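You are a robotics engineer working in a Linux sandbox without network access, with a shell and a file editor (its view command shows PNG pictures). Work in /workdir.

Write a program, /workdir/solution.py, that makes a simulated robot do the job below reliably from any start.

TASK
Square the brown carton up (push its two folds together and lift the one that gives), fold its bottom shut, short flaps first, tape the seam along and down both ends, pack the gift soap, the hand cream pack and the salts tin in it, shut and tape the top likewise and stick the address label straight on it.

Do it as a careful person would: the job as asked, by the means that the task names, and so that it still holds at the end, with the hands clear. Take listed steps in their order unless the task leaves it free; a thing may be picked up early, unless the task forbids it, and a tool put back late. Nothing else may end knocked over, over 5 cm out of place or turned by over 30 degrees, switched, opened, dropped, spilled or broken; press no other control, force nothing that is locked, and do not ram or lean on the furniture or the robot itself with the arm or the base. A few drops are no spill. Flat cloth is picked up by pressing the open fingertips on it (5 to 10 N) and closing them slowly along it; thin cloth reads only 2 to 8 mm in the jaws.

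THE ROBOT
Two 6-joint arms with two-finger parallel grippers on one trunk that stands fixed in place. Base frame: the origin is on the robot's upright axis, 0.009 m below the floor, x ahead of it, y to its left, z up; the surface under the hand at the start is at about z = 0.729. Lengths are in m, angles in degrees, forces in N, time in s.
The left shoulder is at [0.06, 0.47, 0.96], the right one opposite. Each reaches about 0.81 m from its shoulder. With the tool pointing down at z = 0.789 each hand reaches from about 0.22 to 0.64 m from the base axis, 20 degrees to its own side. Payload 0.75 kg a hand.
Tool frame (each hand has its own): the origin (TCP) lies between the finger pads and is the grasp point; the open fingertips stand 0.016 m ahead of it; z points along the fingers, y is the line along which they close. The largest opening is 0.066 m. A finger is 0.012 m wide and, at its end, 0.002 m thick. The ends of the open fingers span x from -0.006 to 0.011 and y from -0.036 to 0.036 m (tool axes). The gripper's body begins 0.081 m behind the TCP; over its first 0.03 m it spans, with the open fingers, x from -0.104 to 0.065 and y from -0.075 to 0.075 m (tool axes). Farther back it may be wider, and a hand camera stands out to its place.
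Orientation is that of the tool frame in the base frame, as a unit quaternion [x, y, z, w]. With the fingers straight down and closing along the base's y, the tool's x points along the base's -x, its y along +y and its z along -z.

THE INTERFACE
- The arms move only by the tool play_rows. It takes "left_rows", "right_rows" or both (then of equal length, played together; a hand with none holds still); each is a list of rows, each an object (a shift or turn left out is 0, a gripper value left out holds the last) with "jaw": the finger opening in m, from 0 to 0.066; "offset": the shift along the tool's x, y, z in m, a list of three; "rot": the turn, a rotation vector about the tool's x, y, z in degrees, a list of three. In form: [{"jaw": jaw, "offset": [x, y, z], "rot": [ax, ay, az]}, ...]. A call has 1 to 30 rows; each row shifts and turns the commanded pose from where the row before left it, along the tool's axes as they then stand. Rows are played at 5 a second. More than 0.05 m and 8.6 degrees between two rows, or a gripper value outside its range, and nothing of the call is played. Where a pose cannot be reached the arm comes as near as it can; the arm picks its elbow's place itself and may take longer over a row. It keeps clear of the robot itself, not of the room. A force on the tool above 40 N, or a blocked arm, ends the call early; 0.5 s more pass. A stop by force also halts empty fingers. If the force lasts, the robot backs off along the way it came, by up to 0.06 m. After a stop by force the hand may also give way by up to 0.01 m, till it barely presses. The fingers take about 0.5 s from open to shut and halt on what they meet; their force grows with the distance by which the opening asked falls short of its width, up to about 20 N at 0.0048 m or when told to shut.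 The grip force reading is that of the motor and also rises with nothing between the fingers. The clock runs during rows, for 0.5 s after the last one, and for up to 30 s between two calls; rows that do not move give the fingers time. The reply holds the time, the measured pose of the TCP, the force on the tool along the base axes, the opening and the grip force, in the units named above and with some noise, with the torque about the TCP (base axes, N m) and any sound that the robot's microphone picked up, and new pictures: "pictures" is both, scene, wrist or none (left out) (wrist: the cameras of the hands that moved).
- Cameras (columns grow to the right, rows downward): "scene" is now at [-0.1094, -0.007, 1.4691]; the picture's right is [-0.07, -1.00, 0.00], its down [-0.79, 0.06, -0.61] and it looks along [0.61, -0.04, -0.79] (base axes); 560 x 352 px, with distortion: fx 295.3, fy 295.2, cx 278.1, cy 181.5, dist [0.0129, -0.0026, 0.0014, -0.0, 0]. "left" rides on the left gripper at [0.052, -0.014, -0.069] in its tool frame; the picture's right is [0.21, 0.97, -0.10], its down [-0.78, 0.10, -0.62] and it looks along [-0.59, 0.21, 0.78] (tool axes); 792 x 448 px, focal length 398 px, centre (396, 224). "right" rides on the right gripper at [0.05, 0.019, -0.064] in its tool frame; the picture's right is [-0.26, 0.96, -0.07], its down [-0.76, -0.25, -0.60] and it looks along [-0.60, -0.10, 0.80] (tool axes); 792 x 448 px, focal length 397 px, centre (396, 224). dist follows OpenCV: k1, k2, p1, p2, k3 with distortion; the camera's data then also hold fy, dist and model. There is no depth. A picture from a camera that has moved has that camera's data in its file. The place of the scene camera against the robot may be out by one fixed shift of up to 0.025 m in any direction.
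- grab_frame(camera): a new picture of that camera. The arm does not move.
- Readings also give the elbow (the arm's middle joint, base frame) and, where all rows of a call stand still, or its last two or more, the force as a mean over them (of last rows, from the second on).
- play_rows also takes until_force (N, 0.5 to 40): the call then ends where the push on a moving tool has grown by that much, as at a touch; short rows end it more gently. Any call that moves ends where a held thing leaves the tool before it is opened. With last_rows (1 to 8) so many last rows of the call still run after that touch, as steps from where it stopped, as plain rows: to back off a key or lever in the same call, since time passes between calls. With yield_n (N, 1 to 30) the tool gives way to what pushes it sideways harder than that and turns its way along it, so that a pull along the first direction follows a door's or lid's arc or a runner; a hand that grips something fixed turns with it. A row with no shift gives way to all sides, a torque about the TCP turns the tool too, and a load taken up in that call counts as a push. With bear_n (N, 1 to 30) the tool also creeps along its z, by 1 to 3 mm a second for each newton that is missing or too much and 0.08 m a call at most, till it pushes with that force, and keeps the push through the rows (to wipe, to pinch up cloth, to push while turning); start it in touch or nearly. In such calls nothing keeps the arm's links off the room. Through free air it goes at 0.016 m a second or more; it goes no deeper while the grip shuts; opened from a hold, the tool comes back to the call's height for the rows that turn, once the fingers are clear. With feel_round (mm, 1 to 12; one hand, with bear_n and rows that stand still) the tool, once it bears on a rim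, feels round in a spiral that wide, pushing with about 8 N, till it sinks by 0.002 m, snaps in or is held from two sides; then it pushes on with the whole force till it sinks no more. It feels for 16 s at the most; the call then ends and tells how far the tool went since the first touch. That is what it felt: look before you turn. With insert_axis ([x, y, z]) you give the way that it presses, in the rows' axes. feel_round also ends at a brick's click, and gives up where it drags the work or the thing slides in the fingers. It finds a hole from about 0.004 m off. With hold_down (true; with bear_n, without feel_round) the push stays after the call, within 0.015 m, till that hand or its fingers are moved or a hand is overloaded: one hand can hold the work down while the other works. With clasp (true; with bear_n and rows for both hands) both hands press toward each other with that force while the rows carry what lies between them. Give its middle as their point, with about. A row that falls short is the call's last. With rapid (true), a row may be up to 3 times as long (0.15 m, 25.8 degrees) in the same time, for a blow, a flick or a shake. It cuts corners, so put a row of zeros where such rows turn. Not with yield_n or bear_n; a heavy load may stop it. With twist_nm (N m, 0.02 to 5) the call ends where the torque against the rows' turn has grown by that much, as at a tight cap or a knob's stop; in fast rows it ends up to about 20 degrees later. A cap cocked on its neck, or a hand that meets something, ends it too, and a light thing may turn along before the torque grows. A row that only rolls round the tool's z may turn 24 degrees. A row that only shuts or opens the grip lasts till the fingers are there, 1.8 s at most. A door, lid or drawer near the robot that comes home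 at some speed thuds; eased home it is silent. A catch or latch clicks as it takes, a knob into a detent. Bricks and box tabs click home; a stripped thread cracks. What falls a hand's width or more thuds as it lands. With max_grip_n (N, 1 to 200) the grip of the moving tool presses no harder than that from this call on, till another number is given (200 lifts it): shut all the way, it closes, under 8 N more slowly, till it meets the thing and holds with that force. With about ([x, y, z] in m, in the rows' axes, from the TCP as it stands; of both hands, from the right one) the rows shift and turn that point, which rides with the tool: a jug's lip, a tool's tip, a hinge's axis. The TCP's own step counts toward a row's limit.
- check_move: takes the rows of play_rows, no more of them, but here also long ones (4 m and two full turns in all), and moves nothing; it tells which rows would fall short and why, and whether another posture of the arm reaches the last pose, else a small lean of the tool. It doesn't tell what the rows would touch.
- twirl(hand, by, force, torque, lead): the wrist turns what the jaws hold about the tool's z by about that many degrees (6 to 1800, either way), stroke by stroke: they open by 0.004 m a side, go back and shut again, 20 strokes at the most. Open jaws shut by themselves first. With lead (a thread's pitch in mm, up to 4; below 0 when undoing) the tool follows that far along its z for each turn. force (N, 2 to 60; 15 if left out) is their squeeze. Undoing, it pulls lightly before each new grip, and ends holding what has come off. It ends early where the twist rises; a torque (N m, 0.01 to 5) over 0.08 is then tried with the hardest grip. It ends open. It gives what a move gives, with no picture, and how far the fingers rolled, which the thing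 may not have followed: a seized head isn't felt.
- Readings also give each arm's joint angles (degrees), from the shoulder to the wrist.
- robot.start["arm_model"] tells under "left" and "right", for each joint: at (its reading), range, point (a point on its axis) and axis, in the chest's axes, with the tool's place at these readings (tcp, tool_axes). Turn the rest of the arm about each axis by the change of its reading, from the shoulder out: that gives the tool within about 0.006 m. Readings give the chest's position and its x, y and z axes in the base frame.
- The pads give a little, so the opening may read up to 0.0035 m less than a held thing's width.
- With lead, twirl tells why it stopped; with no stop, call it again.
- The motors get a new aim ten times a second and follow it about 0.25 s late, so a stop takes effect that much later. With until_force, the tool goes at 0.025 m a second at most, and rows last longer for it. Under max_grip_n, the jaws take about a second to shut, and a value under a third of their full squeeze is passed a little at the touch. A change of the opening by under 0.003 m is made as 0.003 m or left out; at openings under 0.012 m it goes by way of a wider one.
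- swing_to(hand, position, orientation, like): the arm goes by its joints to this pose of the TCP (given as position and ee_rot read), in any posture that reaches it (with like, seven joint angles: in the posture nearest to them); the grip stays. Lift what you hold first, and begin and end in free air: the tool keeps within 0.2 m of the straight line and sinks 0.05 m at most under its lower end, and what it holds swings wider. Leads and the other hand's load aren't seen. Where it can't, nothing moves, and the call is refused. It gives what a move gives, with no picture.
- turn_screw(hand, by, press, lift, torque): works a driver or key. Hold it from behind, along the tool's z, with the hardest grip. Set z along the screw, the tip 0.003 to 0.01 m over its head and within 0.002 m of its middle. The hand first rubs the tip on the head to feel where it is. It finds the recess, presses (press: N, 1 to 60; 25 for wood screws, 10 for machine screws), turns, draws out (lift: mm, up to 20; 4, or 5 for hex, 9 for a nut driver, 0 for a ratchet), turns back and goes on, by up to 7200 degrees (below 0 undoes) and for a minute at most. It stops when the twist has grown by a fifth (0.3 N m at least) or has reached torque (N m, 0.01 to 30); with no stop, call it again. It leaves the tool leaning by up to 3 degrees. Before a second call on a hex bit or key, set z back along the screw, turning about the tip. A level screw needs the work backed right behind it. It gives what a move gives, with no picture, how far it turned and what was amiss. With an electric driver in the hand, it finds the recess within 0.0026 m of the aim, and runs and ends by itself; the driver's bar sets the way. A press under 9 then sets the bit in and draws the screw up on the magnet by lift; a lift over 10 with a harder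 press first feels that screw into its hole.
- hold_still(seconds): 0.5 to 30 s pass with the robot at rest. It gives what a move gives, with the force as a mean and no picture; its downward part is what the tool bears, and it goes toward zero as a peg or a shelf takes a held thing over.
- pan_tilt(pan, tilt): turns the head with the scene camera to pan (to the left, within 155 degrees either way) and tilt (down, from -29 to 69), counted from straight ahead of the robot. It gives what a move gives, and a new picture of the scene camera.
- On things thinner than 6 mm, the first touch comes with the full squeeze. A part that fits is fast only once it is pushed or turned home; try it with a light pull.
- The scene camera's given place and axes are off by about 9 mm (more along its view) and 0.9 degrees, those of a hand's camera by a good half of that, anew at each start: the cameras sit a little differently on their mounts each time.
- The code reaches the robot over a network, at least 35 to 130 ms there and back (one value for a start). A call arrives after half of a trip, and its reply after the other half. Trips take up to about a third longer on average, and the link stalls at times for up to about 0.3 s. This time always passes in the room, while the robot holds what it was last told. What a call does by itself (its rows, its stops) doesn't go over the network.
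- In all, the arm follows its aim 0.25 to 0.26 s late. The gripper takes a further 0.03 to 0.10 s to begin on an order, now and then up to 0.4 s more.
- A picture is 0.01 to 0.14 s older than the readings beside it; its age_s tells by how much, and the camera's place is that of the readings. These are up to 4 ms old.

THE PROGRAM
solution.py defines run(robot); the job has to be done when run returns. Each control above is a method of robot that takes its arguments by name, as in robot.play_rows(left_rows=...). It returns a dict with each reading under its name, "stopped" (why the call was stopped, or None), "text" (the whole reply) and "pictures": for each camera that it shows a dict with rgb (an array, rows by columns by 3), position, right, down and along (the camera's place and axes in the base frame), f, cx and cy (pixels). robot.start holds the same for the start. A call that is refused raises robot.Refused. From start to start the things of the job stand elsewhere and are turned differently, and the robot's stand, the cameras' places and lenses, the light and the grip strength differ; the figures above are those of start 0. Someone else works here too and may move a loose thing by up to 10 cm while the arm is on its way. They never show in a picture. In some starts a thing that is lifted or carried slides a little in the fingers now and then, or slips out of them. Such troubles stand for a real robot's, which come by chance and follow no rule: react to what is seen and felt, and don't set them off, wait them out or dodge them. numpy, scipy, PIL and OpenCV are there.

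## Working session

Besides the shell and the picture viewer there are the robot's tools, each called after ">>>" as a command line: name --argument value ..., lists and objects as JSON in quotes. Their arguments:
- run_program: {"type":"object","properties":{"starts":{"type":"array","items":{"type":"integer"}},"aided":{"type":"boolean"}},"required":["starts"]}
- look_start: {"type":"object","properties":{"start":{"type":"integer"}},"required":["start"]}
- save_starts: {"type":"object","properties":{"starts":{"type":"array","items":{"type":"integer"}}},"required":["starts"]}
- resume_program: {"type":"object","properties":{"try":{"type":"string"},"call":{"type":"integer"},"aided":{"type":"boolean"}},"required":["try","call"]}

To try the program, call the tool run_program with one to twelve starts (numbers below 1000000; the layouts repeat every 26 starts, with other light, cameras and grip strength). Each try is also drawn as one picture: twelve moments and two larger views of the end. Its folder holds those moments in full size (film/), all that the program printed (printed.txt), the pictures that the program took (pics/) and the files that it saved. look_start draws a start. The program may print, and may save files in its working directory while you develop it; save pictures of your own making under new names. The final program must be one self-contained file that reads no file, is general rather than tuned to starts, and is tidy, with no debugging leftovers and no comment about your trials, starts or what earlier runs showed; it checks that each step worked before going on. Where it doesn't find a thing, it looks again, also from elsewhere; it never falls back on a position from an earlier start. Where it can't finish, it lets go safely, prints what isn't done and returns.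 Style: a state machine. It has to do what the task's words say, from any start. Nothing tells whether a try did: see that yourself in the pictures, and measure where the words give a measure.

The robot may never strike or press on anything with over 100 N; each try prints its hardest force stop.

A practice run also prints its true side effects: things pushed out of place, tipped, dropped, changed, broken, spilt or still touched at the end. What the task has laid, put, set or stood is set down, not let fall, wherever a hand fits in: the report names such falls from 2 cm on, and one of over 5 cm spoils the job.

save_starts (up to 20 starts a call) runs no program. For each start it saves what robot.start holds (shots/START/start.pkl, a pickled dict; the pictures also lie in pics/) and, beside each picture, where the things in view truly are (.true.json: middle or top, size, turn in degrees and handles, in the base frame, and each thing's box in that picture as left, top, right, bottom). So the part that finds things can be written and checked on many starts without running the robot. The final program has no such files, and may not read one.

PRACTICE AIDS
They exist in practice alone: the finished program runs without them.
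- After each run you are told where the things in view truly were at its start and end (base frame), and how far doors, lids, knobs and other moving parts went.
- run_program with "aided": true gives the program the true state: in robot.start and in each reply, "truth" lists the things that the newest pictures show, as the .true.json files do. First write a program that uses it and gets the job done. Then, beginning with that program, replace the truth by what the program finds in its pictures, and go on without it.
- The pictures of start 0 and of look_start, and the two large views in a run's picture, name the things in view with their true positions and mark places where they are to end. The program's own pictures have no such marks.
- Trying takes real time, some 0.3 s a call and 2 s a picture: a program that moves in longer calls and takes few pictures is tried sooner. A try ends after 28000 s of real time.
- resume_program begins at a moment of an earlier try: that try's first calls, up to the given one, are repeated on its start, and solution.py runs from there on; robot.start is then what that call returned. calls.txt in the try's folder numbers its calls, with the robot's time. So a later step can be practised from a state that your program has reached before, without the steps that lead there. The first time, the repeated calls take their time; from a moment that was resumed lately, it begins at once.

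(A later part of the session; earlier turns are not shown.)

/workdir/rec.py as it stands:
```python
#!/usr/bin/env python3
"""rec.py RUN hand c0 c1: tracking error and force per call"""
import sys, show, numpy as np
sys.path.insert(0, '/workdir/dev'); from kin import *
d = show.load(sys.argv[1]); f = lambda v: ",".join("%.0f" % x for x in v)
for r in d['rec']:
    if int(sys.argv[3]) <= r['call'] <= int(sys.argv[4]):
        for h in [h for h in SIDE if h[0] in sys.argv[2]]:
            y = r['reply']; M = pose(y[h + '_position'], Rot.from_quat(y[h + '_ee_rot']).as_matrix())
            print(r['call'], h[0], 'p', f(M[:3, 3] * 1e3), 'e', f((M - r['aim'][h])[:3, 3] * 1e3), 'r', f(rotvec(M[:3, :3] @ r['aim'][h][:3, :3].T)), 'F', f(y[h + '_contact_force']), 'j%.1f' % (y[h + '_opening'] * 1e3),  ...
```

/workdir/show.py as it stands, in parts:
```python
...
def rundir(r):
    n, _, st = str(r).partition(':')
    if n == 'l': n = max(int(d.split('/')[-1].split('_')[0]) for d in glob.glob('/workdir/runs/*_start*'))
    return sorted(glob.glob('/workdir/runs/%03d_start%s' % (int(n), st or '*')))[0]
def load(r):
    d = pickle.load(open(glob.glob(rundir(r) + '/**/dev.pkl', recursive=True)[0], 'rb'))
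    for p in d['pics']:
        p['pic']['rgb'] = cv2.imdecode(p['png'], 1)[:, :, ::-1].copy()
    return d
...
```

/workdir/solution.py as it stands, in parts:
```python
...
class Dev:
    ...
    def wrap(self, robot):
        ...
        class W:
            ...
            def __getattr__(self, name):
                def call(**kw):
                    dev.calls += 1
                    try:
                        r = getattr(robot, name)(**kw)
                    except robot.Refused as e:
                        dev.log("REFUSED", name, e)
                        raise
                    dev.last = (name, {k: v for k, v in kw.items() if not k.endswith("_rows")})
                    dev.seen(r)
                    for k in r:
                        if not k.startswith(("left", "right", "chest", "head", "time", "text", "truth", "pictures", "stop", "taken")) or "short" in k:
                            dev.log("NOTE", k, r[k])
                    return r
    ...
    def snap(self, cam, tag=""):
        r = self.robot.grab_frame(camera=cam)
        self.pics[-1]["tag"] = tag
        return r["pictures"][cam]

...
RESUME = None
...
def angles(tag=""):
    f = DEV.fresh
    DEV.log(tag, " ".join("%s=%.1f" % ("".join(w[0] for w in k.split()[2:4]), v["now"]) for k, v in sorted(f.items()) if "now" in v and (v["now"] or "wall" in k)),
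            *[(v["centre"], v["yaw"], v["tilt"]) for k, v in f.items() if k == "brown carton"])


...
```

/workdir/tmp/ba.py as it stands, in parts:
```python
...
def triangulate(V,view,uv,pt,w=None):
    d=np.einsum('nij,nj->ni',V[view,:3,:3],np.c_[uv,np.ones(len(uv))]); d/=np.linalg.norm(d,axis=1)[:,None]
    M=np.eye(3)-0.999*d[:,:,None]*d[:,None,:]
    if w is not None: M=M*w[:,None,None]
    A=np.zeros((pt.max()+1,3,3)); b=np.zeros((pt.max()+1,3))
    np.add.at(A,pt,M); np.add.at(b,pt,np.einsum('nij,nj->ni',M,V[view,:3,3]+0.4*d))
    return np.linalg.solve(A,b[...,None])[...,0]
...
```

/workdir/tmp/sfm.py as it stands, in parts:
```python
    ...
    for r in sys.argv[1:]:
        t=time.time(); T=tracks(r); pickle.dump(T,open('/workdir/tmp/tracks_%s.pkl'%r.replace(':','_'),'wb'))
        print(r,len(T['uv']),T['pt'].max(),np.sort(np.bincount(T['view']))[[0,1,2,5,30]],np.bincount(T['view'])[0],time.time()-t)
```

```bash
mkdir -p /workdir/src /workdir/old && cd /workdir && cp mk.py dry.py rec.py old/ && cp -r dev old/ && cat > src/10_geometry.py <<'E'
"""Makes up a gift parcel: squares, closes and tapes a carton, packs it, shuts it and labels it."""
import itertools
import math

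import cv2
import numpy as np
from scipy import ndimage, optimize, sparse
from scipy.sparse.csgraph import connected_components
from scipy.spatial.transform import Rotation

# ---------------------------------------------------------------- geometry

EX, EY, EZ = np.eye(3)


class Trouble(Exception):
    """A step cannot go on as it is."""


def vec(*values):
    return np.array(values, float)


def unit(v):
    return np.asarray(v, float) / np.linalg.norm(v)


def sin(degrees):
    return math.sin(math.radians(degrees))


def cos(degrees):
    return math.cos(math.radians(degrees))


def wrap(degrees, period=360.0):
    return (degrees + period / 2) % period - period / 2


def heading(v):
    return math.degrees(math.atan2(v[1], v[0]))


def level(degrees):
    return vec(cos(degrees), sin(degrees), 0)


def lean(toward, degrees):
    """Straight down, tipped toward a level direction."""
    return toward * sin(degrees) - EZ * cos(degrees)


def spin(vector):
    """Rotation matrix of a rotation vector in degrees."""
    return cv2.Rodrigues(np.radians(np.asarray(vector, float)))[0]


def turn(axis, degrees):
    return spin(unit(axis) * degrees)


def rotvec(R):
    return np.degrees(Rotation.from_matrix(R).as_rotvec())


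def pose(p=(0, 0, 0), R=np.eye(3)):
    T = np.eye(4)
    T[:3, :3], T[:3, 3] = R, p
    return T


def inverse(T):
    return pose(-T[:3, :3].T @ T[:3, 3], T[:3, :3].T)


def apply(T, points):
    return np.asarray(points, float) @ T[:3, :3].T + T[:3, 3]


def shifted(T, by):
    return pose(T[:3, 3] + by, T[:3, :3])


def between(A, B, share, point=(0, 0, 0)):
    """A pose on the way from A to B, on which a point that rides with them goes straight."""
    R = A[:3, :3] @ spin(rotvec(A[:3, :3].T @ B[:3, :3]) * share)
    return placed((1 - share) * apply(A, point) + share * apply(B, point), R, point)


def placed(p, R, point):
    """The pose with axes R that has its own point at p."""
    return pose(p - R @ np.asarray(point, float), R)


def tool_axes(fingers, closing):
    """Tool orientation from the way the fingers point and the line they close along."""
    z = unit(fingers)
    y = unit(closing - z * np.dot(closing, z))
    return np.column_stack([np.cross(y, z), y, z])


E
cat > src/20_arms.py <<'E'
# ---------------------------------------------------------------- the arms

SIDE = {"left": 1.0, "right": -1.0}
OTHER = {"left": "right", "right": "left"}
UPPER_ARM, UPPER_BEND, FOREARM, HAND = math.hypot(0.3, 0.06), math.atan2(0.06, 0.3), 0.3, 0.2
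JOINT_RANGE = np.array([[-175, 175], [-104, 70], [2, 178], [-175, 175], [-105, 126], [-175, 175]], float)
JOINT_DRAG = vec(0.12, 0.55, 0.35, 0.15, 0.26, 0.22)  # degrees by which friction holds a joint back
JOINT_GIVE = vec(0.75, 0.2, 0.25, 1.5, 0.7, 5.0)  # degrees that a joint gives for each N m
USUAL_POSTURE = vec(0, 0, 90, 0, 120, 0)
TIP = vec(0, 0, 0.016)
OPEN = 0.066
NO_PUSH = np.zeros(3)


def shoulder(hand):
    return vec(0.06, 0.47 * SIDE[hand], 0.9602)


def linkage(hand, q):
    """Tool pose, joint axes and a point on each axis, for six joint angles."""
    s = -SIDE[hand]
    waist = turn(EZ, s * q[0])
    fore = waist @ turn(EY, q[1] + q[2])
    rolled = fore @ turn(EZ, s * q[3])
    R = rolled @ turn(EY, q[4]) @ turn(EZ, s * q[5])
    elbow = shoulder(hand) + waist @ turn(EY, q[1]) @ vec(0.06, 0, 0.3)
    wrist = elbow + FOREARM * fore[:, 2]
    axes = np.array([s * EZ, waist[:, 1], waist[:, 1], s * fore[:, 2], rolled[:, 1], s * R[:, 2]])
    return pose(wrist + HAND * R[:, 2], R), axes, np.array([shoulder(hand)] * 2 + [elbow] + [wrist] * 3)


def forward(hand, q):
    return linkage(hand, q)[0]


def postures(hand, T, margin=0.0):
    """The sets of joint angles (elbow up) that reach a tool pose."""
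    s = -SIDE[hand]
    w = T[:3, 3] - HAND * T[:3, 2] - shoulder(hand)
    d = np.linalg.norm(w)
    if not 0.1 < d < UPPER_ARM + FOREARM - 0.003:
        return []
    slant = math.atan2(math.hypot(w[0], w[1]), w[2])
    upper = slant - math.acos((UPPER_ARM ** 2 + d * d - FOREARM ** 2) / (2 * UPPER_ARM * d))
    fore = slant + math.acos((FOREARM ** 2 + d * d - UPPER_ARM ** 2) / (2 * FOREARM * d))
    arm = [s * heading(w), math.degrees(upper - UPPER_BEND), math.degrees(fore - upper + UPPER_BEND)]
    M = (turn(EZ, heading(w)) @ turn(EY, math.degrees(fore))).T @ T[:3, :3]
    bend = math.degrees(math.acos(np.clip(M[2, 2], -1, 1)))
    a, b = heading(M[:, 2]), heading((-M[2, 0], M[2, 1]))
    both = vec(*arm, s * a, bend, s * b), vec(*arm, s * wrap(a + 180), -bend, s * wrap(b + 180))
    return [q for q in both if joint_margin(q) > margin]


def joint_margin(q):
    return min((q - JOINT_RANGE[:, 0]).min(), (JOINT_RANGE[:, 1] - q).min())


def nearest_posture(hand, T, like):
    options = postures(hand, T)
    if not options:
        raise Trouble(f"the {hand} arm cannot reach {np.round(T[:3, 3], 3)}")
    return min(options, key=lambda q: np.abs(q - like).sum())


def within_reach(hand, T, point=TIP, reach=0.58):
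    """The pose, leant about a point of the tool toward the shoulder as far as the arm needs it."""
    p = apply(T, point)
    for _ in range(90):
        wrist = T[:3, 3] - HAND * T[:3, 2]
        if np.linalg.norm(wrist - shoulder(hand)) < reach:
            break
        T = placed(p, turn(np.cross(wrist - p, shoulder(hand) - p), 1) @ T[:3, :3], point)
    return T


def joint_sag(hand, q, push):
    """How far each joint gives under the arm's weight and the tool's push (force and torque)."""
    T, axes, points = linkage(hand, q)
    masses = (0.7, points[2], 2), (1.5, points[3], 3), (1.0, points[3] + 0.1 * T[:3, 2], 6), (-1.0, points[3], 3)
    weight = sum(m * np.cross(axes, p - points)[:, 2] * (np.arange(6) < n) for m, p, n in masses)
    torque = np.cross(axes, T[:3, 3] - points) @ push[:3] + axes @ push[3:]
    return -weight * vec(0, 1.36, 0.9, 5, 2.5, 0) - JOINT_GIVE * torque


class Arm:
    """What is known of one arm: its readings, its aim and the command that leads it there."""

    def __init__(self, hand, reading):
        self.hand = hand
        self.zero = np.zeros(6)  # true joint angles less the readings
        self.drag, self.push, self.trim = np.zeros((3, 6))
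        self.read(reading)
        self.jaw = self.opening
        self.restart()

    def read(self, reply):
        field = lambda name: reply[f"{self.hand}_{name}"]
        self.read_joints = np.delete(np.array(field("joint angles"), float), 2)
        self.read_pose = pose(field("position"), Rotation.from_quat(field("ee_rot")).as_matrix())
        self.opening = field("opening")

    def restart(self):
        """Takes the place where the arm stands for its aim."""
        self.aim, self.aim_joints, self.command = self.pose, self.joints, self.read_pose
        self.drag, self.push = np.zeros((2, 6))

    @property
    def joints(self):
        return self.read_joints + self.zero

    @property
    def pose(self):
        return misreading(self.hand, self.read_joints, self.zero) @ self.read_pose

    def lead(self, q):
        """The pose to command so that the joints come to rest at q."""
        self.drag = np.clip(self.drag + 4 * (q - self.aim_joints), -JOINT_DRAG, JOINT_DRAG)
        self.aim, self.aim_joints = forward(self.hand, q), q
        return q - self.zero + self.drag + self.trim - joint_sag(self.hand, q, self.push)

    def plan(self, path):
        q, plan = self.aim_joints, []
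        for T in path:
            before, q = q, nearest_posture(self.hand, T, q)
            if np.abs(q - before).max() > 45: DEV.log("JUMP", self.hand, before, q)  #D
            plan.append(q)
        return plan

    def row(self, q, push):
        self.push = push
        before, self.command = self.command, forward(self.hand, self.lead(q))
        step = inverse(before) @ self.command
        return {"offset": step[:3, 3].tolist(), "rot": rotvec(step[:3, :3]).tolist()}


def misreading(hand, read_joints, zero):
    """Takes the tool, and all that rides on it, from where it is read to where it is."""
    return forward(hand, read_joints + zero) @ inverse(forward(hand, read_joints))


class Arms(dict):
    """Both arms, moved to absolute tool poses. Arguments for the hands are dicts by hand."""

    def __init__(self, robot):
        super().__init__({hand: Arm(hand, robot.start) for hand in SIDE})
        self.robot = robot
        self.heard = ""

    def call(self, control, **arguments):
        try:
            reply = getattr(self.robot, control)(**arguments)
        except self.robot.Refused as refusal:
            raise Trouble(str(refusal)) from refusal
        for hand, arm in self.items():
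            if hand + "_position" in reply:
                arm.read(reply)
        self.heard += str(reply.get("heard") or "")
        return reply

    def wait(self, seconds):
        self.call("hold_still", seconds=seconds)

    def swing(self, hand, T, like=USUAL_POSTURE):
        """A move through free air, after which the command is known afresh."""
        arm = self[hand]
        arm.trim = np.zeros(6)
        q = arm.lead(nearest_posture(hand, T, like))
        arm.command = forward(hand, q)
        self.call("swing_to", hand=hand, position=arm.command[:3, 3].tolist(), like=np.insert(q, 2, 0).tolist(),
                  orientation=Rotation.from_matrix(arm.command[:3, :3]).as_quat().tolist())

    def play(self, paths, jaws=None, push=None, **options):
        """Plays one pose a row, while each tool's push (force, or force and torque) goes to its new value."""
        count = max(map(len, paths.values()))
        plans, pushes = {}, {}
        for hand, path in paths.items():
            plans[hand] = self[hand].plan(list(path) + [path[-1]] * (count - len(path)))
            goal = np.r_[(push or {}).get(hand, self[hand].push), NO_PUSH][:6]
            pushes[hand] = np.linspace(self[hand].push, goal, count + 1)[1:]
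        for first in range(0, count, 30):
            span = range(first, min(count, first + 30))
            rows = {hand + "_rows": [self[hand].row(plans[hand][i], pushes[hand][i]) for i in span] for hand in paths}
            for hand, width in (jaws or {}).items():
                if first == 0 and width != self[hand].jaw:
                    rows[hand + "_rows"][0]["jaw"] = self[hand].jaw = float(width)
            stop = self.call("play_rows", **rows, **options)["stopped"]
            if stop:
                for hand in paths:
                    self[hand].restart()
                raise Trouble(stop)

    def move(self, goals, speed=0.12, turning=35.0, point=(0, 0, 0), least=1, **options):
        """Goes straight to a pose, or through a list of poses in step with the other hand."""
        goals = {hand: [g] if isinstance(g, np.ndarray) else list(g) for hand, g in goals.items()}
        at = {hand: self[hand].aim for hand in goals}
        paths = {hand: [] for hand in goals}
        for k in range(max(map(len, goals.values()))):
            to = {hand: g[min(k, len(g) - 1)] for hand, g in goals.items()}
            steps = [inverse(at[hand]) @ to[hand] for hand in goals]
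            seconds = max(max(np.linalg.norm(s[:3, 3]) / speed, np.linalg.norm(rotvec(s[:3, :3])) / turning) for s in steps)
            count = max(least, math.ceil(5 * seconds - 1e-6))
            for hand in goals:
                paths[hand] += [between(at[hand], to[hand], (i + 1) / count, point) for i in range(count)]
            at = to
        self.play(paths, **options)

    def glide(self, goals, like=None, pace=5.0, **options):
        """Goes to a pose by the joints, in the posture nearest to like."""
        ends = {hand: nearest_posture(hand, T, (like or {}).get(hand, USUAL_POSTURE)) for hand, T in goals.items()}
        count = max(math.ceil(np.linalg.norm(q - self[hand].aim_joints) / pace) for hand, q in ends.items()) + 1
        self.play({hand: [forward(hand, q) for q in np.linspace(self[hand].aim_joints, end, count + 1)[1:]]
                   for hand, end in ends.items()}, **options)

    def press(self, push, rows=4):
        """Changes the push of the tools where they are."""
        self.play({hand: [self[hand].aim] * rows for hand in push}, push=push)

    def grip(self, hand, width, rows=1, **options):
        self[hand].jaw = width
        self.call("play_rows", **{hand + "_rows": [{"jaw": float(width)}] * rows}, **options)
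        return self[hand].opening

    def settle(self, *hands, tolerance=0.001):
        """In free air: trims the commands till the tools are at their aims."""
        for _ in range(3):
            off = [hand for hand in hands if np.linalg.norm((self[hand].pose - self[hand].aim)[:3, 3]) > tolerance]
            DEV.state("settle", hands)  #D
            if not off:
                return
            for hand in off:
                arm = self[hand]
                error = arm.aim_joints - arm.joints
                arm.trim = arm.trim + error
                arm.drag = np.where(np.abs(error) > 0.08, np.sign(error) * JOINT_DRAG, arm.drag)
            self.play({hand: [self[hand].aim] * 2 for hand in off})


E
cat > src/30_eyes.py <<'E'
# ---------------------------------------------------------------- the cameras and their calibration

SURVEY_POSTURES = [[10, -5, 105, 5, 80, -50], [40, 25, 70, 0, 55, -135], [70, 35, 70, -50, 75, -145],
                   [70, 45, 55, -60, 75, -95], [60, -10, 135, -90, 25, -85], [80, 10, 115, -60, 80, -15],
                   [60, 35, 50, 5, 100, 35], [55, 0, 115, 10, 40, 55], [15, 0, 125, 80, 20, 105], [30, 35, 75, 60, 80, 30]]
ZERO_SPREAD = vec(0.5, 0.5, 0.5, 2.5, 2.5, 2.5)
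HAND_MOUNT_SPREAD = vec(0.003, 0.003, 0.004, 0.3, 0.3, 0.3)
HEAD_MOUNT_SPREAD = vec(0.02, 0.02, 0.02, 1.5, 1.5, 1.5)


class View:
    """A picture without lens distortion, and the place of its camera."""

    def __init__(self, camera, picture, joints=None):
        self.camera, self.joints = camera, joints
        self.lens = np.array([[picture["f"], 0, picture["cx"]], [0, picture.get("fy", picture["f"]), picture["cy"]], [0, 0, 1]])
        self.rgb = np.ascontiguousarray(picture["rgb"])
        if "dist" in picture:
            self.rgb = cv2.undistort(self.rgb, self.lens, np.array(picture["dist"], float))
        axes = np.column_stack([picture["right"], picture["down"], picture["along"]])
        self.given = self.place = pose(picture["position"], Rotation.from_matrix(axes).as_matrix())

    def project(self, points):
        seen = apply(inverse(self.place), points) @ self.lens.T
        return seen[..., :2] / np.maximum(seen[..., 2:], 0.01)

    def rays(self, pixels):
        flat = (np.asarray(pixels, float) - self.lens[:2, 2]) / np.diag(self.lens)[:2]
        return np.concatenate([flat, np.ones_like(flat[..., :1])], -1) @ self.place[:3, :3].T

    def hit(self, pixels, z):
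        """Where the pixels' rays come to a height."""
        rays = self.rays(pixels)
        return self.place[:3, 3] + rays * (z - self.place[2, 3]) / np.minimum(rays[..., 2:], -1e-3)

    def flatten(self, image, plane, size, step):
        """The image as it lies on the x-y plane of a pose: x along the columns, the origin in the middle."""
        x, y = np.meshgrid(*[np.arange(-s / 2, s / 2 + step / 2, step) for s in size])
        pixels = self.project(apply(plane, np.dstack([x, y, 0 * x]))).astype(np.float32)
        return cv2.remap(image, pixels[..., 0], pixels[..., 1], cv2.INTER_LINEAR)


def landmarks(view, mask, table):
    """Distinct spots of a picture, found as it is and as seen from above: directions and descriptors."""
    grey = cv2.cvtColor(view.rgb, cv2.COLOR_RGB2GRAY)
    sift = cv2.SIFT_create(1500, contrastThreshold=0.012)
    plane, size, step = pose((0.55, 0, table), turn(EX, 180)), vec(0.8, 1.4), 0.001
    top_mask = cv2.erode((view.flatten(mask * 255, plane, size, step) == 255).astype(np.uint8), np.ones((9, 9)))
    spots, looks = sift.detectAndCompute(grey, mask)
    top_spots, top_looks = sift.detectAndCompute(view.flatten(cv2.GaussianBlur(grey, (0, 0), 0.7), plane, size, step), top_mask)
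    pixels = [s.pt for s in spots] + [view.project(apply(plane, [*(vec(*s.pt) * step - size / 2), 0])) for s in top_spots]
    looks = np.vstack([np.zeros((0, 128), np.float32)] + [d for d in (looks, top_looks) if d is not None])
    return (np.reshape(pixels, (-1, 2)) - view.lens[:2, 2]) / np.diag(view.lens)[:2], np.sqrt(looks / looks.sum(1, keepdims=True))


def chain_landmarks(found):
    """Matches landmarks across the pictures; gives the picture, direction and point of each sighting."""
    first = np.cumsum([0] + [len(directions) for directions, _ in found])
    links = []
    for i, j in itertools.combinations([k for k, (directions, _) in enumerate(found) if len(directions) > 20], 2):
        alike = found[i][1] @ found[j][1].T
        a, b = np.arange(len(alike)), alike.argmax(1)
        best, mutual = alike[a, b], alike.max(0)[b] == alike[a, b]
        alike[a, b] = 0
        sure = mutual & (1 - best < 0.6 * (1 - alike.max(1)))
        a, b = a[sure], b[sure]
        if len(a) >= 20:
            agree = cv2.findEssentialMat(found[i][0][a], found[j][0][b], np.eye(3), cv2.RANSAC, 0.999, 0.003)[1]
            if agree is not None and agree.sum() >= 18:
                links += list(np.c_[a + first[i], b + first[j]][agree.ravel() > 0])
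    if len(links) < 500:
        raise Trouble("the pictures have too little in common to calibrate the arms")
    graph = sparse.coo_matrix((np.ones(len(links)), np.transpose(links)), shape=(first[-1],) * 2)
    point = connected_components(graph, directed=False)[1]
    kept = np.bincount(point)[point] >= 3
    picture = np.repeat(np.arange(len(found)), np.diff(first))
    return picture[kept], np.vstack([d for d, _ in found])[kept], np.unique(point[kept], return_inverse=True)[1]


def gather(shape, index, values):
    total = np.zeros(tuple(shape) + values.shape[1:])
    np.add.at(total, index, values)
    return total


def bundle_adjust(places, spread, picture, direction, point):
    """Fits the parameters of places(), which gives all camera poses, and the landmarks to the sightings."""
    x = np.zeros(len(spread))
    V = places(x)
    n, m = len(V), point.max() + 1
    rays = np.einsum("nij,nj->ni", V[picture, :3, :3], np.c_[direction, np.ones(len(point))])
    rays /= np.linalg.norm(rays, axis=1, keepdims=True)
    across = np.eye(3) - 0.999 * rays[:, :, None] * rays[:, None, :]
    X = np.linalg.solve(gather([m], point, across), gather([m], point, across @ (V[picture, :3, 3] + 0.4 * rays)[..., None]))
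    for scale in (30, 20, 10, 5, 3, 2, 1, 1, 0.7, 0.7):
        back = np.linalg.inv(places(x))
        D = np.array([(back @ places(x + d))[:, [0, 1, 2, 2, 0, 1], [3, 3, 3, 1, 2, 0]].ravel() for d in np.eye(len(x)) * 1e-4]).T / 1e-4
        seen = (back[picture, :3, :3] @ X[point])[..., 0] + back[picture, :3, 3]
        depth = np.maximum(seen[:, 2:], 0.03)
        miss = 400 * (direction - seen[:, :2] / depth)
        error = np.linalg.norm(miss, axis=1)
        weight = ((seen[:, 2] > 0.03) / (1 + (error / scale) ** 2) ** 0.75)[:, None, None]
        J = np.concatenate([np.tile(np.eye(2), (len(point), 1, 1)), -(seen[:, :2] / depth)[..., None]], 2) * weight * 400 / depth[..., None]
        by_view = np.concatenate([-J, np.cross(J, seen[:, None])], 2)
        by_point = J @ back[picture, :3, :3]
        view_t, point_t, miss = by_view.transpose(0, 2, 1), by_point.transpose(0, 2, 1), miss[..., None] * weight
        doubt = np.linalg.inv(gather([m], point, point_t @ by_point) + 30 * np.eye(3))
        pull = gather([m], point, point_t @ miss)
        W = gather([m, n], (point, picture), view_t @ by_point).reshape(m, 6 * n, 3)
        S = sparse.block_diag(gather([n], picture, view_t @ by_view)).toarray() - np.tensordot(W @ doubt, W, ([0, 2], [0, 2]))
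        g = gather([n], picture, view_t @ miss).ravel() - (W @ (doubt @ pull)).sum(0).ravel()
        step = np.linalg.solve(D.T @ S @ D / 10 + np.diag(spread ** -2.0), D.T @ g / 10 - x / spread ** 2)
        x, X = x + step, X + doubt @ (pull - ((D @ step) @ W)[..., None])
    if np.median(error) > 1.2:
        raise Trouble("the pictures do not agree on the arms' calibration")
    DEV.log("ba", len(point), m, np.percentile(error, [25, 50, 75]), np.bincount(picture[error < 1], minlength=n))  #D
    return x, X[(np.bincount(point, error < 1) >= 3) & (doubt[:, 2, 2] < 0.002 ** 2), :, 0]


class Eyes:
    """Takes pictures whose cameras stand where the calibration puts them."""

    def __init__(self, arms):
        self.arms = arms
        self.mount = {camera: np.eye(4) for camera in ("left", "right", "scene")}  # true camera in the given one
        self.on_tool = {}

    def place(self, view):
        view.place = view.given @ self.mount[view.camera]
        if view.camera in SIDE:
            view.place = misreading(view.camera, view.joints, self.arms[view.camera].zero) @ view.place
        return view.place

    def look(self, camera):
        picture = self.arms.call("grab_frame", camera=camera)["pictures"][camera]
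        view = View(camera, picture, self.arms[camera].read_joints if camera in SIDE else None)
        self.place(view)
        return view

    def calibrate(self, views, table):
        """Finds the joints' zeros and the cameras' mounts; gives the height of the table top."""
        masks = {"scene": np.ones(views[0].rgb.shape[:2], np.uint8)}
        for hand in SIDE:
            usual = np.median([v.rgb.max(2) for v in views if v.camera == hand], axis=0).astype(np.uint8)
            masks[hand] = cv2.erode((cv2.medianBlur(usual, 15) > 0.4 * np.percentile(usual, 70)).astype(np.uint8), np.ones((17, 17)))

        def places(x):
            self.arms["left"].zero, self.arms["right"].zero, *mounts = x.reshape(5, 6)
            self.mount = {camera: pose(m[:3], spin(m[3:])) for camera, m in zip(self.mount, mounts)}
            return np.array([self.place(view) for view in views])

        sightings = chain_landmarks([landmarks(view, masks[view.camera], table) for view in views])
        x, points = bundle_adjust(places, np.r_[ZERO_SPREAD, ZERO_SPREAD, HAND_MOUNT_SPREAD, HAND_MOUNT_SPREAD, HEAD_MOUNT_SPREAD], *sightings)
        places(x)
        DEV.log("cal", np.round(x.reshape(5, 6) * np.r_[[[1] * 6] * 2, [[1e3] * 3 + [1] * 3] * 3], 1).tolist()); DEV.keep["points"] = points  #D
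        for view in views[1:]:
            self.on_tool[view.camera] = inverse(forward(view.camera, view.joints)) @ view.given @ self.mount[view.camera]
        for arm in self.arms.values():
            arm.aim_joints = arm.aim_joints + arm.zero
            arm.aim = forward(arm.hand, arm.aim_joints)
        z = points[(np.abs(points - (0.5, 0, table)) < (0.25, 0.55, 0.04)).all(1), 2]
        heights = np.arange(table - 0.04, table + 0.04, 0.0001)
        crowd = np.exp(-0.5 * ((z - heights[:, None]) / 0.0008) ** 2).sum(1)
        return heights[np.argmax((crowd == ndimage.maximum_filter1d(crowd, 41)) & (crowd > 0.2 * crowd.max()))]


E
cat > src/60_job.py <<'E'
# ---------------------------------------------------------------- the job

def rest_pose(hand):
    return pose((0.3, 0.55 * SIDE[hand], 1.05), tool_axes(-EZ, EY))


class Job:
    """The state machine: each state is a method that does one step, checks it and names the next state."""

    def __init__(self, robot):
        self.arms = Arms(robot)
        self.eyes = Eyes(self.arms)
        self.table = 0.725
        self.state = "calibrate"

    def calibrate(self):
        for hand in SIDE:
            self.arms.swing(hand, rest_pose(hand))
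        self.arms.call("pan_tilt", pan=0, tilt=50)
        views = [self.eyes.look("scene")]
        for hand in SIDE:
            for q in SURVEY_POSTURES:
                self.arms.glide({hand: forward(hand, q)}, like={hand: q})
                self.arms.wait(0.5)
                views.append(self.eyes.look(hand))
            self.arms.glide({hand: rest_pose(hand)})
        self.table = self.eyes.calibrate(views, self.table)
        DEV.log("table", self.table, DEV.truth.get("tape board", {}).get("foot_top_z"))  #D
        return "survey"
E
cat > dev/harness.py <<'E'


# ================================================================ development harness (not in the final program)
import pickle, os, traceback, time, base64, zlib, copy


def freeze(o):
    if isinstance(o, View): return None
    if isinstance(o, Arms): return ("@Arms", {h: freeze(a) for h, a in o.items()}, o.heard)
    if type(o).__module__ == Job.__module__ and hasattr(o, "__dict__"):
        return ("@obj", type(o).__name__, {k: freeze(v) for k, v in vars(o).items() if not (k in ("arms", "eyes") and not isinstance(o, Job))})
    if isinstance(o, dict): return {k: freeze(v) for k, v in o.items()}
    if isinstance(o, list): return [freeze(v) for v in o]
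    return copy.deepcopy(o)


def thaw(o, job):
    if isinstance(o, tuple) and len(o) and isinstance(o[0], str) and o[0] == "@Arms":
        for h, a in o[1].items(): vars(job.arms[h]).update(a[2])
        job.arms.heard = o[2]
        return job.arms
    if isinstance(o, tuple) and len(o) and isinstance(o[0], str) and o[0] == "@obj":
        x = job if o[1] == "Job" else job.eyes if o[1] == "Eyes" else object.__new__(globals()[o[1]])
        vars(x).update({k: thaw(v, job) for k, v in o[2].items()})
        return x
    if isinstance(o, dict): return {k: thaw(v, job) for k, v in o.items()}
    if isinstance(o, list): return [thaw(v, job) for v in o]
    return o


def fmt(v, n=0, k=1):
    return ",".join("%.*f" % (n, x * k) for x in np.ravel(v))


class Dev:
    def __init__(self):
        self.rec, self.lines, self.pics, self.calls, self.truth, self.fresh, self.keep, self.job, self.snaps = [], [], [], 0, {}, {}, {}, None, {}
        self.now = {}

    def wrap(self, robot):
        dev = self

        class W:
            Refused = robot.Refused
            start = robot.start

            def __getattr__(self, name):
                def call(**kw):
                    dev.calls += 1
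                    try:
                        r = getattr(robot, name)(**kw)
                    except robot.Refused as e:
                        dev.log("REFUSED", name, e)
                        raise
                    dev.seen(r)
                    dev.rec.append(dict(call=dev.calls, what=(name, {k: len(v) if k.endswith("_rows") else v for k, v in kw.items()}), state=dev.job and dev.job.state,
                                        reply={k: v for k, v in r.items() if k not in ("pictures", "text") or k == "text" and r.get("stopped")}))
                    if dev.job:
                        for h, a in dev.job.arms.items():
                            if h + "_position" in r: a.read(r)
                        dev.mark()
                    if r.get("heard") and str(r["heard"]).strip("[]'") != "rip": dev.log("heard", r["heard"])
                    if r.get("stopped"): dev.log("STOPPED", r["stopped"])
                    return r
                return call
        self.robot = W()
        self.seen(robot.start)
        return self.robot

    def mark(self):
        self.snaps[self.calls] = freeze(self.job)

    def seen(self, r):
        self.now = {**self.now, **r}
        if r.get("truth"):
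            self.fresh = {t["name"]: t for t in r["truth"]}
            self.truth.update(self.fresh)
        for cam, p in (r.get("pictures") or {}).items():
            self.pics.append(dict(call=self.calls, cam=cam, tag=self.job.state if self.job else "", truth=dict(self.truth), fresh=list(self.fresh),
                                  reading={k: v for k, v in self.now.items() if k not in ("pictures", "truth", "text", "arm_model")},
                                  png=cv2.imencode(".png", p["rgb"][:, :, ::-1])[1], pic={k: v for k, v in p.items() if k != "rgb"}))

    def log(self, *a):
        with np.printoptions(precision=4, suppress=True, linewidth=200):
            self.lines.append("[%d] " % self.calls + " ".join(("%.4f" % x if isinstance(x, float) else str(x)) for x in a))

    def snap(self, cam="scene", tag=""):
        v = self.job.eyes.look(cam)
        self.pics[-1]["tag"] += ":" + tag
        return v

    def state(self, tag, hands=("left", "right")):
        for h in hands:
            a = self.job.arms[h]; M = a.pose
            self.log(tag, h[0], "p", fmt(M[:3, 3], 0, 1e3), "e", fmt((M - a.aim)[:3, 3], 1, 1e3), "r", fmt(rotvec(M[:3, :3] @ a.aim[:3, :3].T)),
                     "F", fmt(self.now[h + "_contact_force"]), "j%.1f" % (a.opening * 1000))

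    def save(self):
        pickle.dump(dict(rec=self.rec, pics=self.pics, snaps=self.snaps, keep=self.keep, truth0=RESUME["truth"] if RESUME else {}), open("dev.pkl", "wb"))
        open("log.txt", "w").write("\n".join(self.lines) + "\n")


DEV = Dev()


class Halt(BaseException):
    pass


def enter(job):
    DEV.mark()
    DEV.log("==", job.state, "t=%.0f" % DEV.now.get("time_s", 0))
    if job.state in STOP and DEV.rec: raise Halt()


def run(robot):
    if RESUME:
        DEV.calls = RESUME["call"]; DEV.truth = dict(RESUME["truth"])
    robot = DEV.wrap(robot)
    try:
        if RESUME: robot.start = DEV.now = {**RESUME["reading"], **robot.start}
        job = DEV.job = Job(robot)
        if RESUME:
            thaw(RESUME["job"], job)
            job.state = FIRST or job.state
        if hasattr(job, "work"):
            job.work()
        else:
            while job.state:
                enter(job)
                job.state = getattr(job, job.state)()
    except Halt:
        pass
    except Exception:
        DEV.log(traceback.format_exc()[-900:])
        print(traceback.format_exc()[-500:])
    DEV.save()
E
cat > mk.py <<'E'
#!/usr/bin/env python3
"""mk.py [-r RUN[:start] CALL|STATE] [-f FIRST] [-s STOP,..] [--final] [--dry] extra...: builds solution.py from src/*.py (+ dev/harness.py + dev/extra.py)"""
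import sys, pickle, base64, zlib, py_compile, show, glob, argparse, re
ap = argparse.ArgumentParser(); ap.add_argument('-r', nargs=2); ap.add_argument('-f'); ap.add_argument('-s', default=''); ap.add_argument('-o', default='/workdir/solution.py')
ap.add_argument('--final', action='store_true'); ap.add_argument('--dry', action='store_true'); ap.add_argument('extra', nargs='*'); a = ap.parse_args()
s = ''.join(open(f).read() for f in sorted(glob.glob('/workdir/src/*.py')))
if a.final:
    s = ''.join(l for l in s.splitlines(True) if not l.rstrip().endswith('#D'))
else:
    s += open('/workdir/dev/harness.py').read() + 'STOP = %r\nFIRST = %r\nRESUME = None\n' % (a.s.split(','), a.f)
    if a.r:
        d = pickle.load(open(show.rundir(a.r[0]) + '/dev.pkl', 'rb'))
        if a.r[1].isdigit(): call = int(a.r[1])
        else:
            name, _, nth = a.r[1].partition('#')
            call = int(re.findall(r'\[(\d+)\] == %s ' % name, open(show.rundir(a.r[0]) + '/log.txt').read())[int(nth or 0)])
        truth = dict(d['truth0']); reading = {}
        if d['pics'] and d['pics'][0]['call'] <= call: truth.update(d['pics'][0]['truth']); reading.update(d['pics'][0]['reading'])
        for r in d['rec']:
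            if r['call'] <= call: truth.update({t['name']: t for t in r['reply'].get('truth') or []}); reading.update(r['reply'])
        if 'left_position' not in reading: reading = dict([r['reply'] for r in d['rec'] if 'left_position' in r['reply']][0])
        reading.pop('truth', 0)
        blob = dict(truth=truth, job=d['snaps'][call], call=call, reading=reading)
        s += 'RESUME = pickle.loads(zlib.decompress(base64.b64decode(%r)))\n' % base64.b64encode(zlib.compress(pickle.dumps(blob)))
        print('resume', show.rundir(a.r[0])[9:], call)
    s += ''.join(open('/workdir/dev/' + f + '.py').read() for f in a.extra)
open(a.o, 'w').write(s); py_compile.compile(a.o, doraise=True)
if a.dry:
    import dry; dry.main(*([a.r[0], call] if a.r else []))
E
cat > dry.py <<'E'
"""dry run of solution.py against a kinematic mock"""
import sys, pickle, numpy as np, show, importlib.util, os
def module(path='/workdir/solution.py'):
    spec = importlib.util.spec_from_file_location('S', path); S = importlib.util.module_from_spec(spec); spec.loader.exec_module(S); return S
def main(run=None, call=None, start=19):
    S = module()
    st = pickle.load(open('/workdir/shots/%d/start.pkl' % start, 'rb')); pics = dict(st['pictures']); truth = {}
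    if run:
        d = show.load(run); truth = S.RESUME['truth']; st = {**st, **S.RESUME['reading']}
        for p in d['pics']:
            if p['call'] <= call + 1: pics[p['cam']] = p['pic']
    class R:
        class Refused(Exception): pass
        start = {**st, 'truth': list(truth.values())}
        now = dict(start)
        def reply(s, **k):
            for h, a in S.DEV.job.arms.items():
                q = a.aim_joints - a.zero; T = S.forward(h, q)
                s.now.update({h + '_position': T[:3, 3].tolist(), h + '_ee_rot': S.Rotation.from_matrix(T[:3, :3]).as_quat().tolist(), h + '_joint angles': np.insert(q, 2, 0).tolist(), h + '_opening': a.jaw})
            return {**s.now, 'stopped': None, 'pictures': {}, **k}
        def swing_to(s, **k): return s.reply()
        def play_rows(s, **k):
            for h in S.SIDE:
                for r in k.get(h + '_rows', []):
                    o, w = r.get('offset', [0, 0, 0]), r.get('rot', [0, 0, 0])
                    if np.linalg.norm(o) > 0.05 or np.linalg.norm(w) > 8.6: raise s.Refused('row too long %s %s' % (o, w))
            return s.reply()
        def grab_frame(s, camera): return s.reply(pictures={camera: pics[camera]})
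        def pan_tilt(s, **k): return s.grab_frame('scene')
        def hold_still(s, **k): return s.reply()
    os.chdir('/workdir/tmp'); S.DRY = True; S.run(R())
    bad = [l for l in S.DEV.lines if 'JUMP' in l or 'REFUSED' in l or 'TROUBLE' in l]
    print('dry:', S.DEV.calls, 'calls', ' '.join(l.split()[2] for l in S.DEV.lines if '] ==' in l)[:300], *[l[:200] for l in bad[:3]], sep='\n' if bad else ' ')
E
cat > dev/x.py <<'E'
def survey(self):
    A = self.arms
    for x, y, z, l in ((0.4, 0.2, 0.85, 0), (0.42, 0.15, 0.82, 25), (0.35, 0.2, 0.9, 10), (0.35, 0.2, 0.86, 10)):
        A.move({h: pose((x, y * SIDE[h], z), tool_axes(lean(-SIDE[h] * EY, l), EY)) for h in SIDE})
        A.settle("left", "right"); DEV.state("end")
Job.survey = survey
E
./mk.py x
```

```text
(no output)
```

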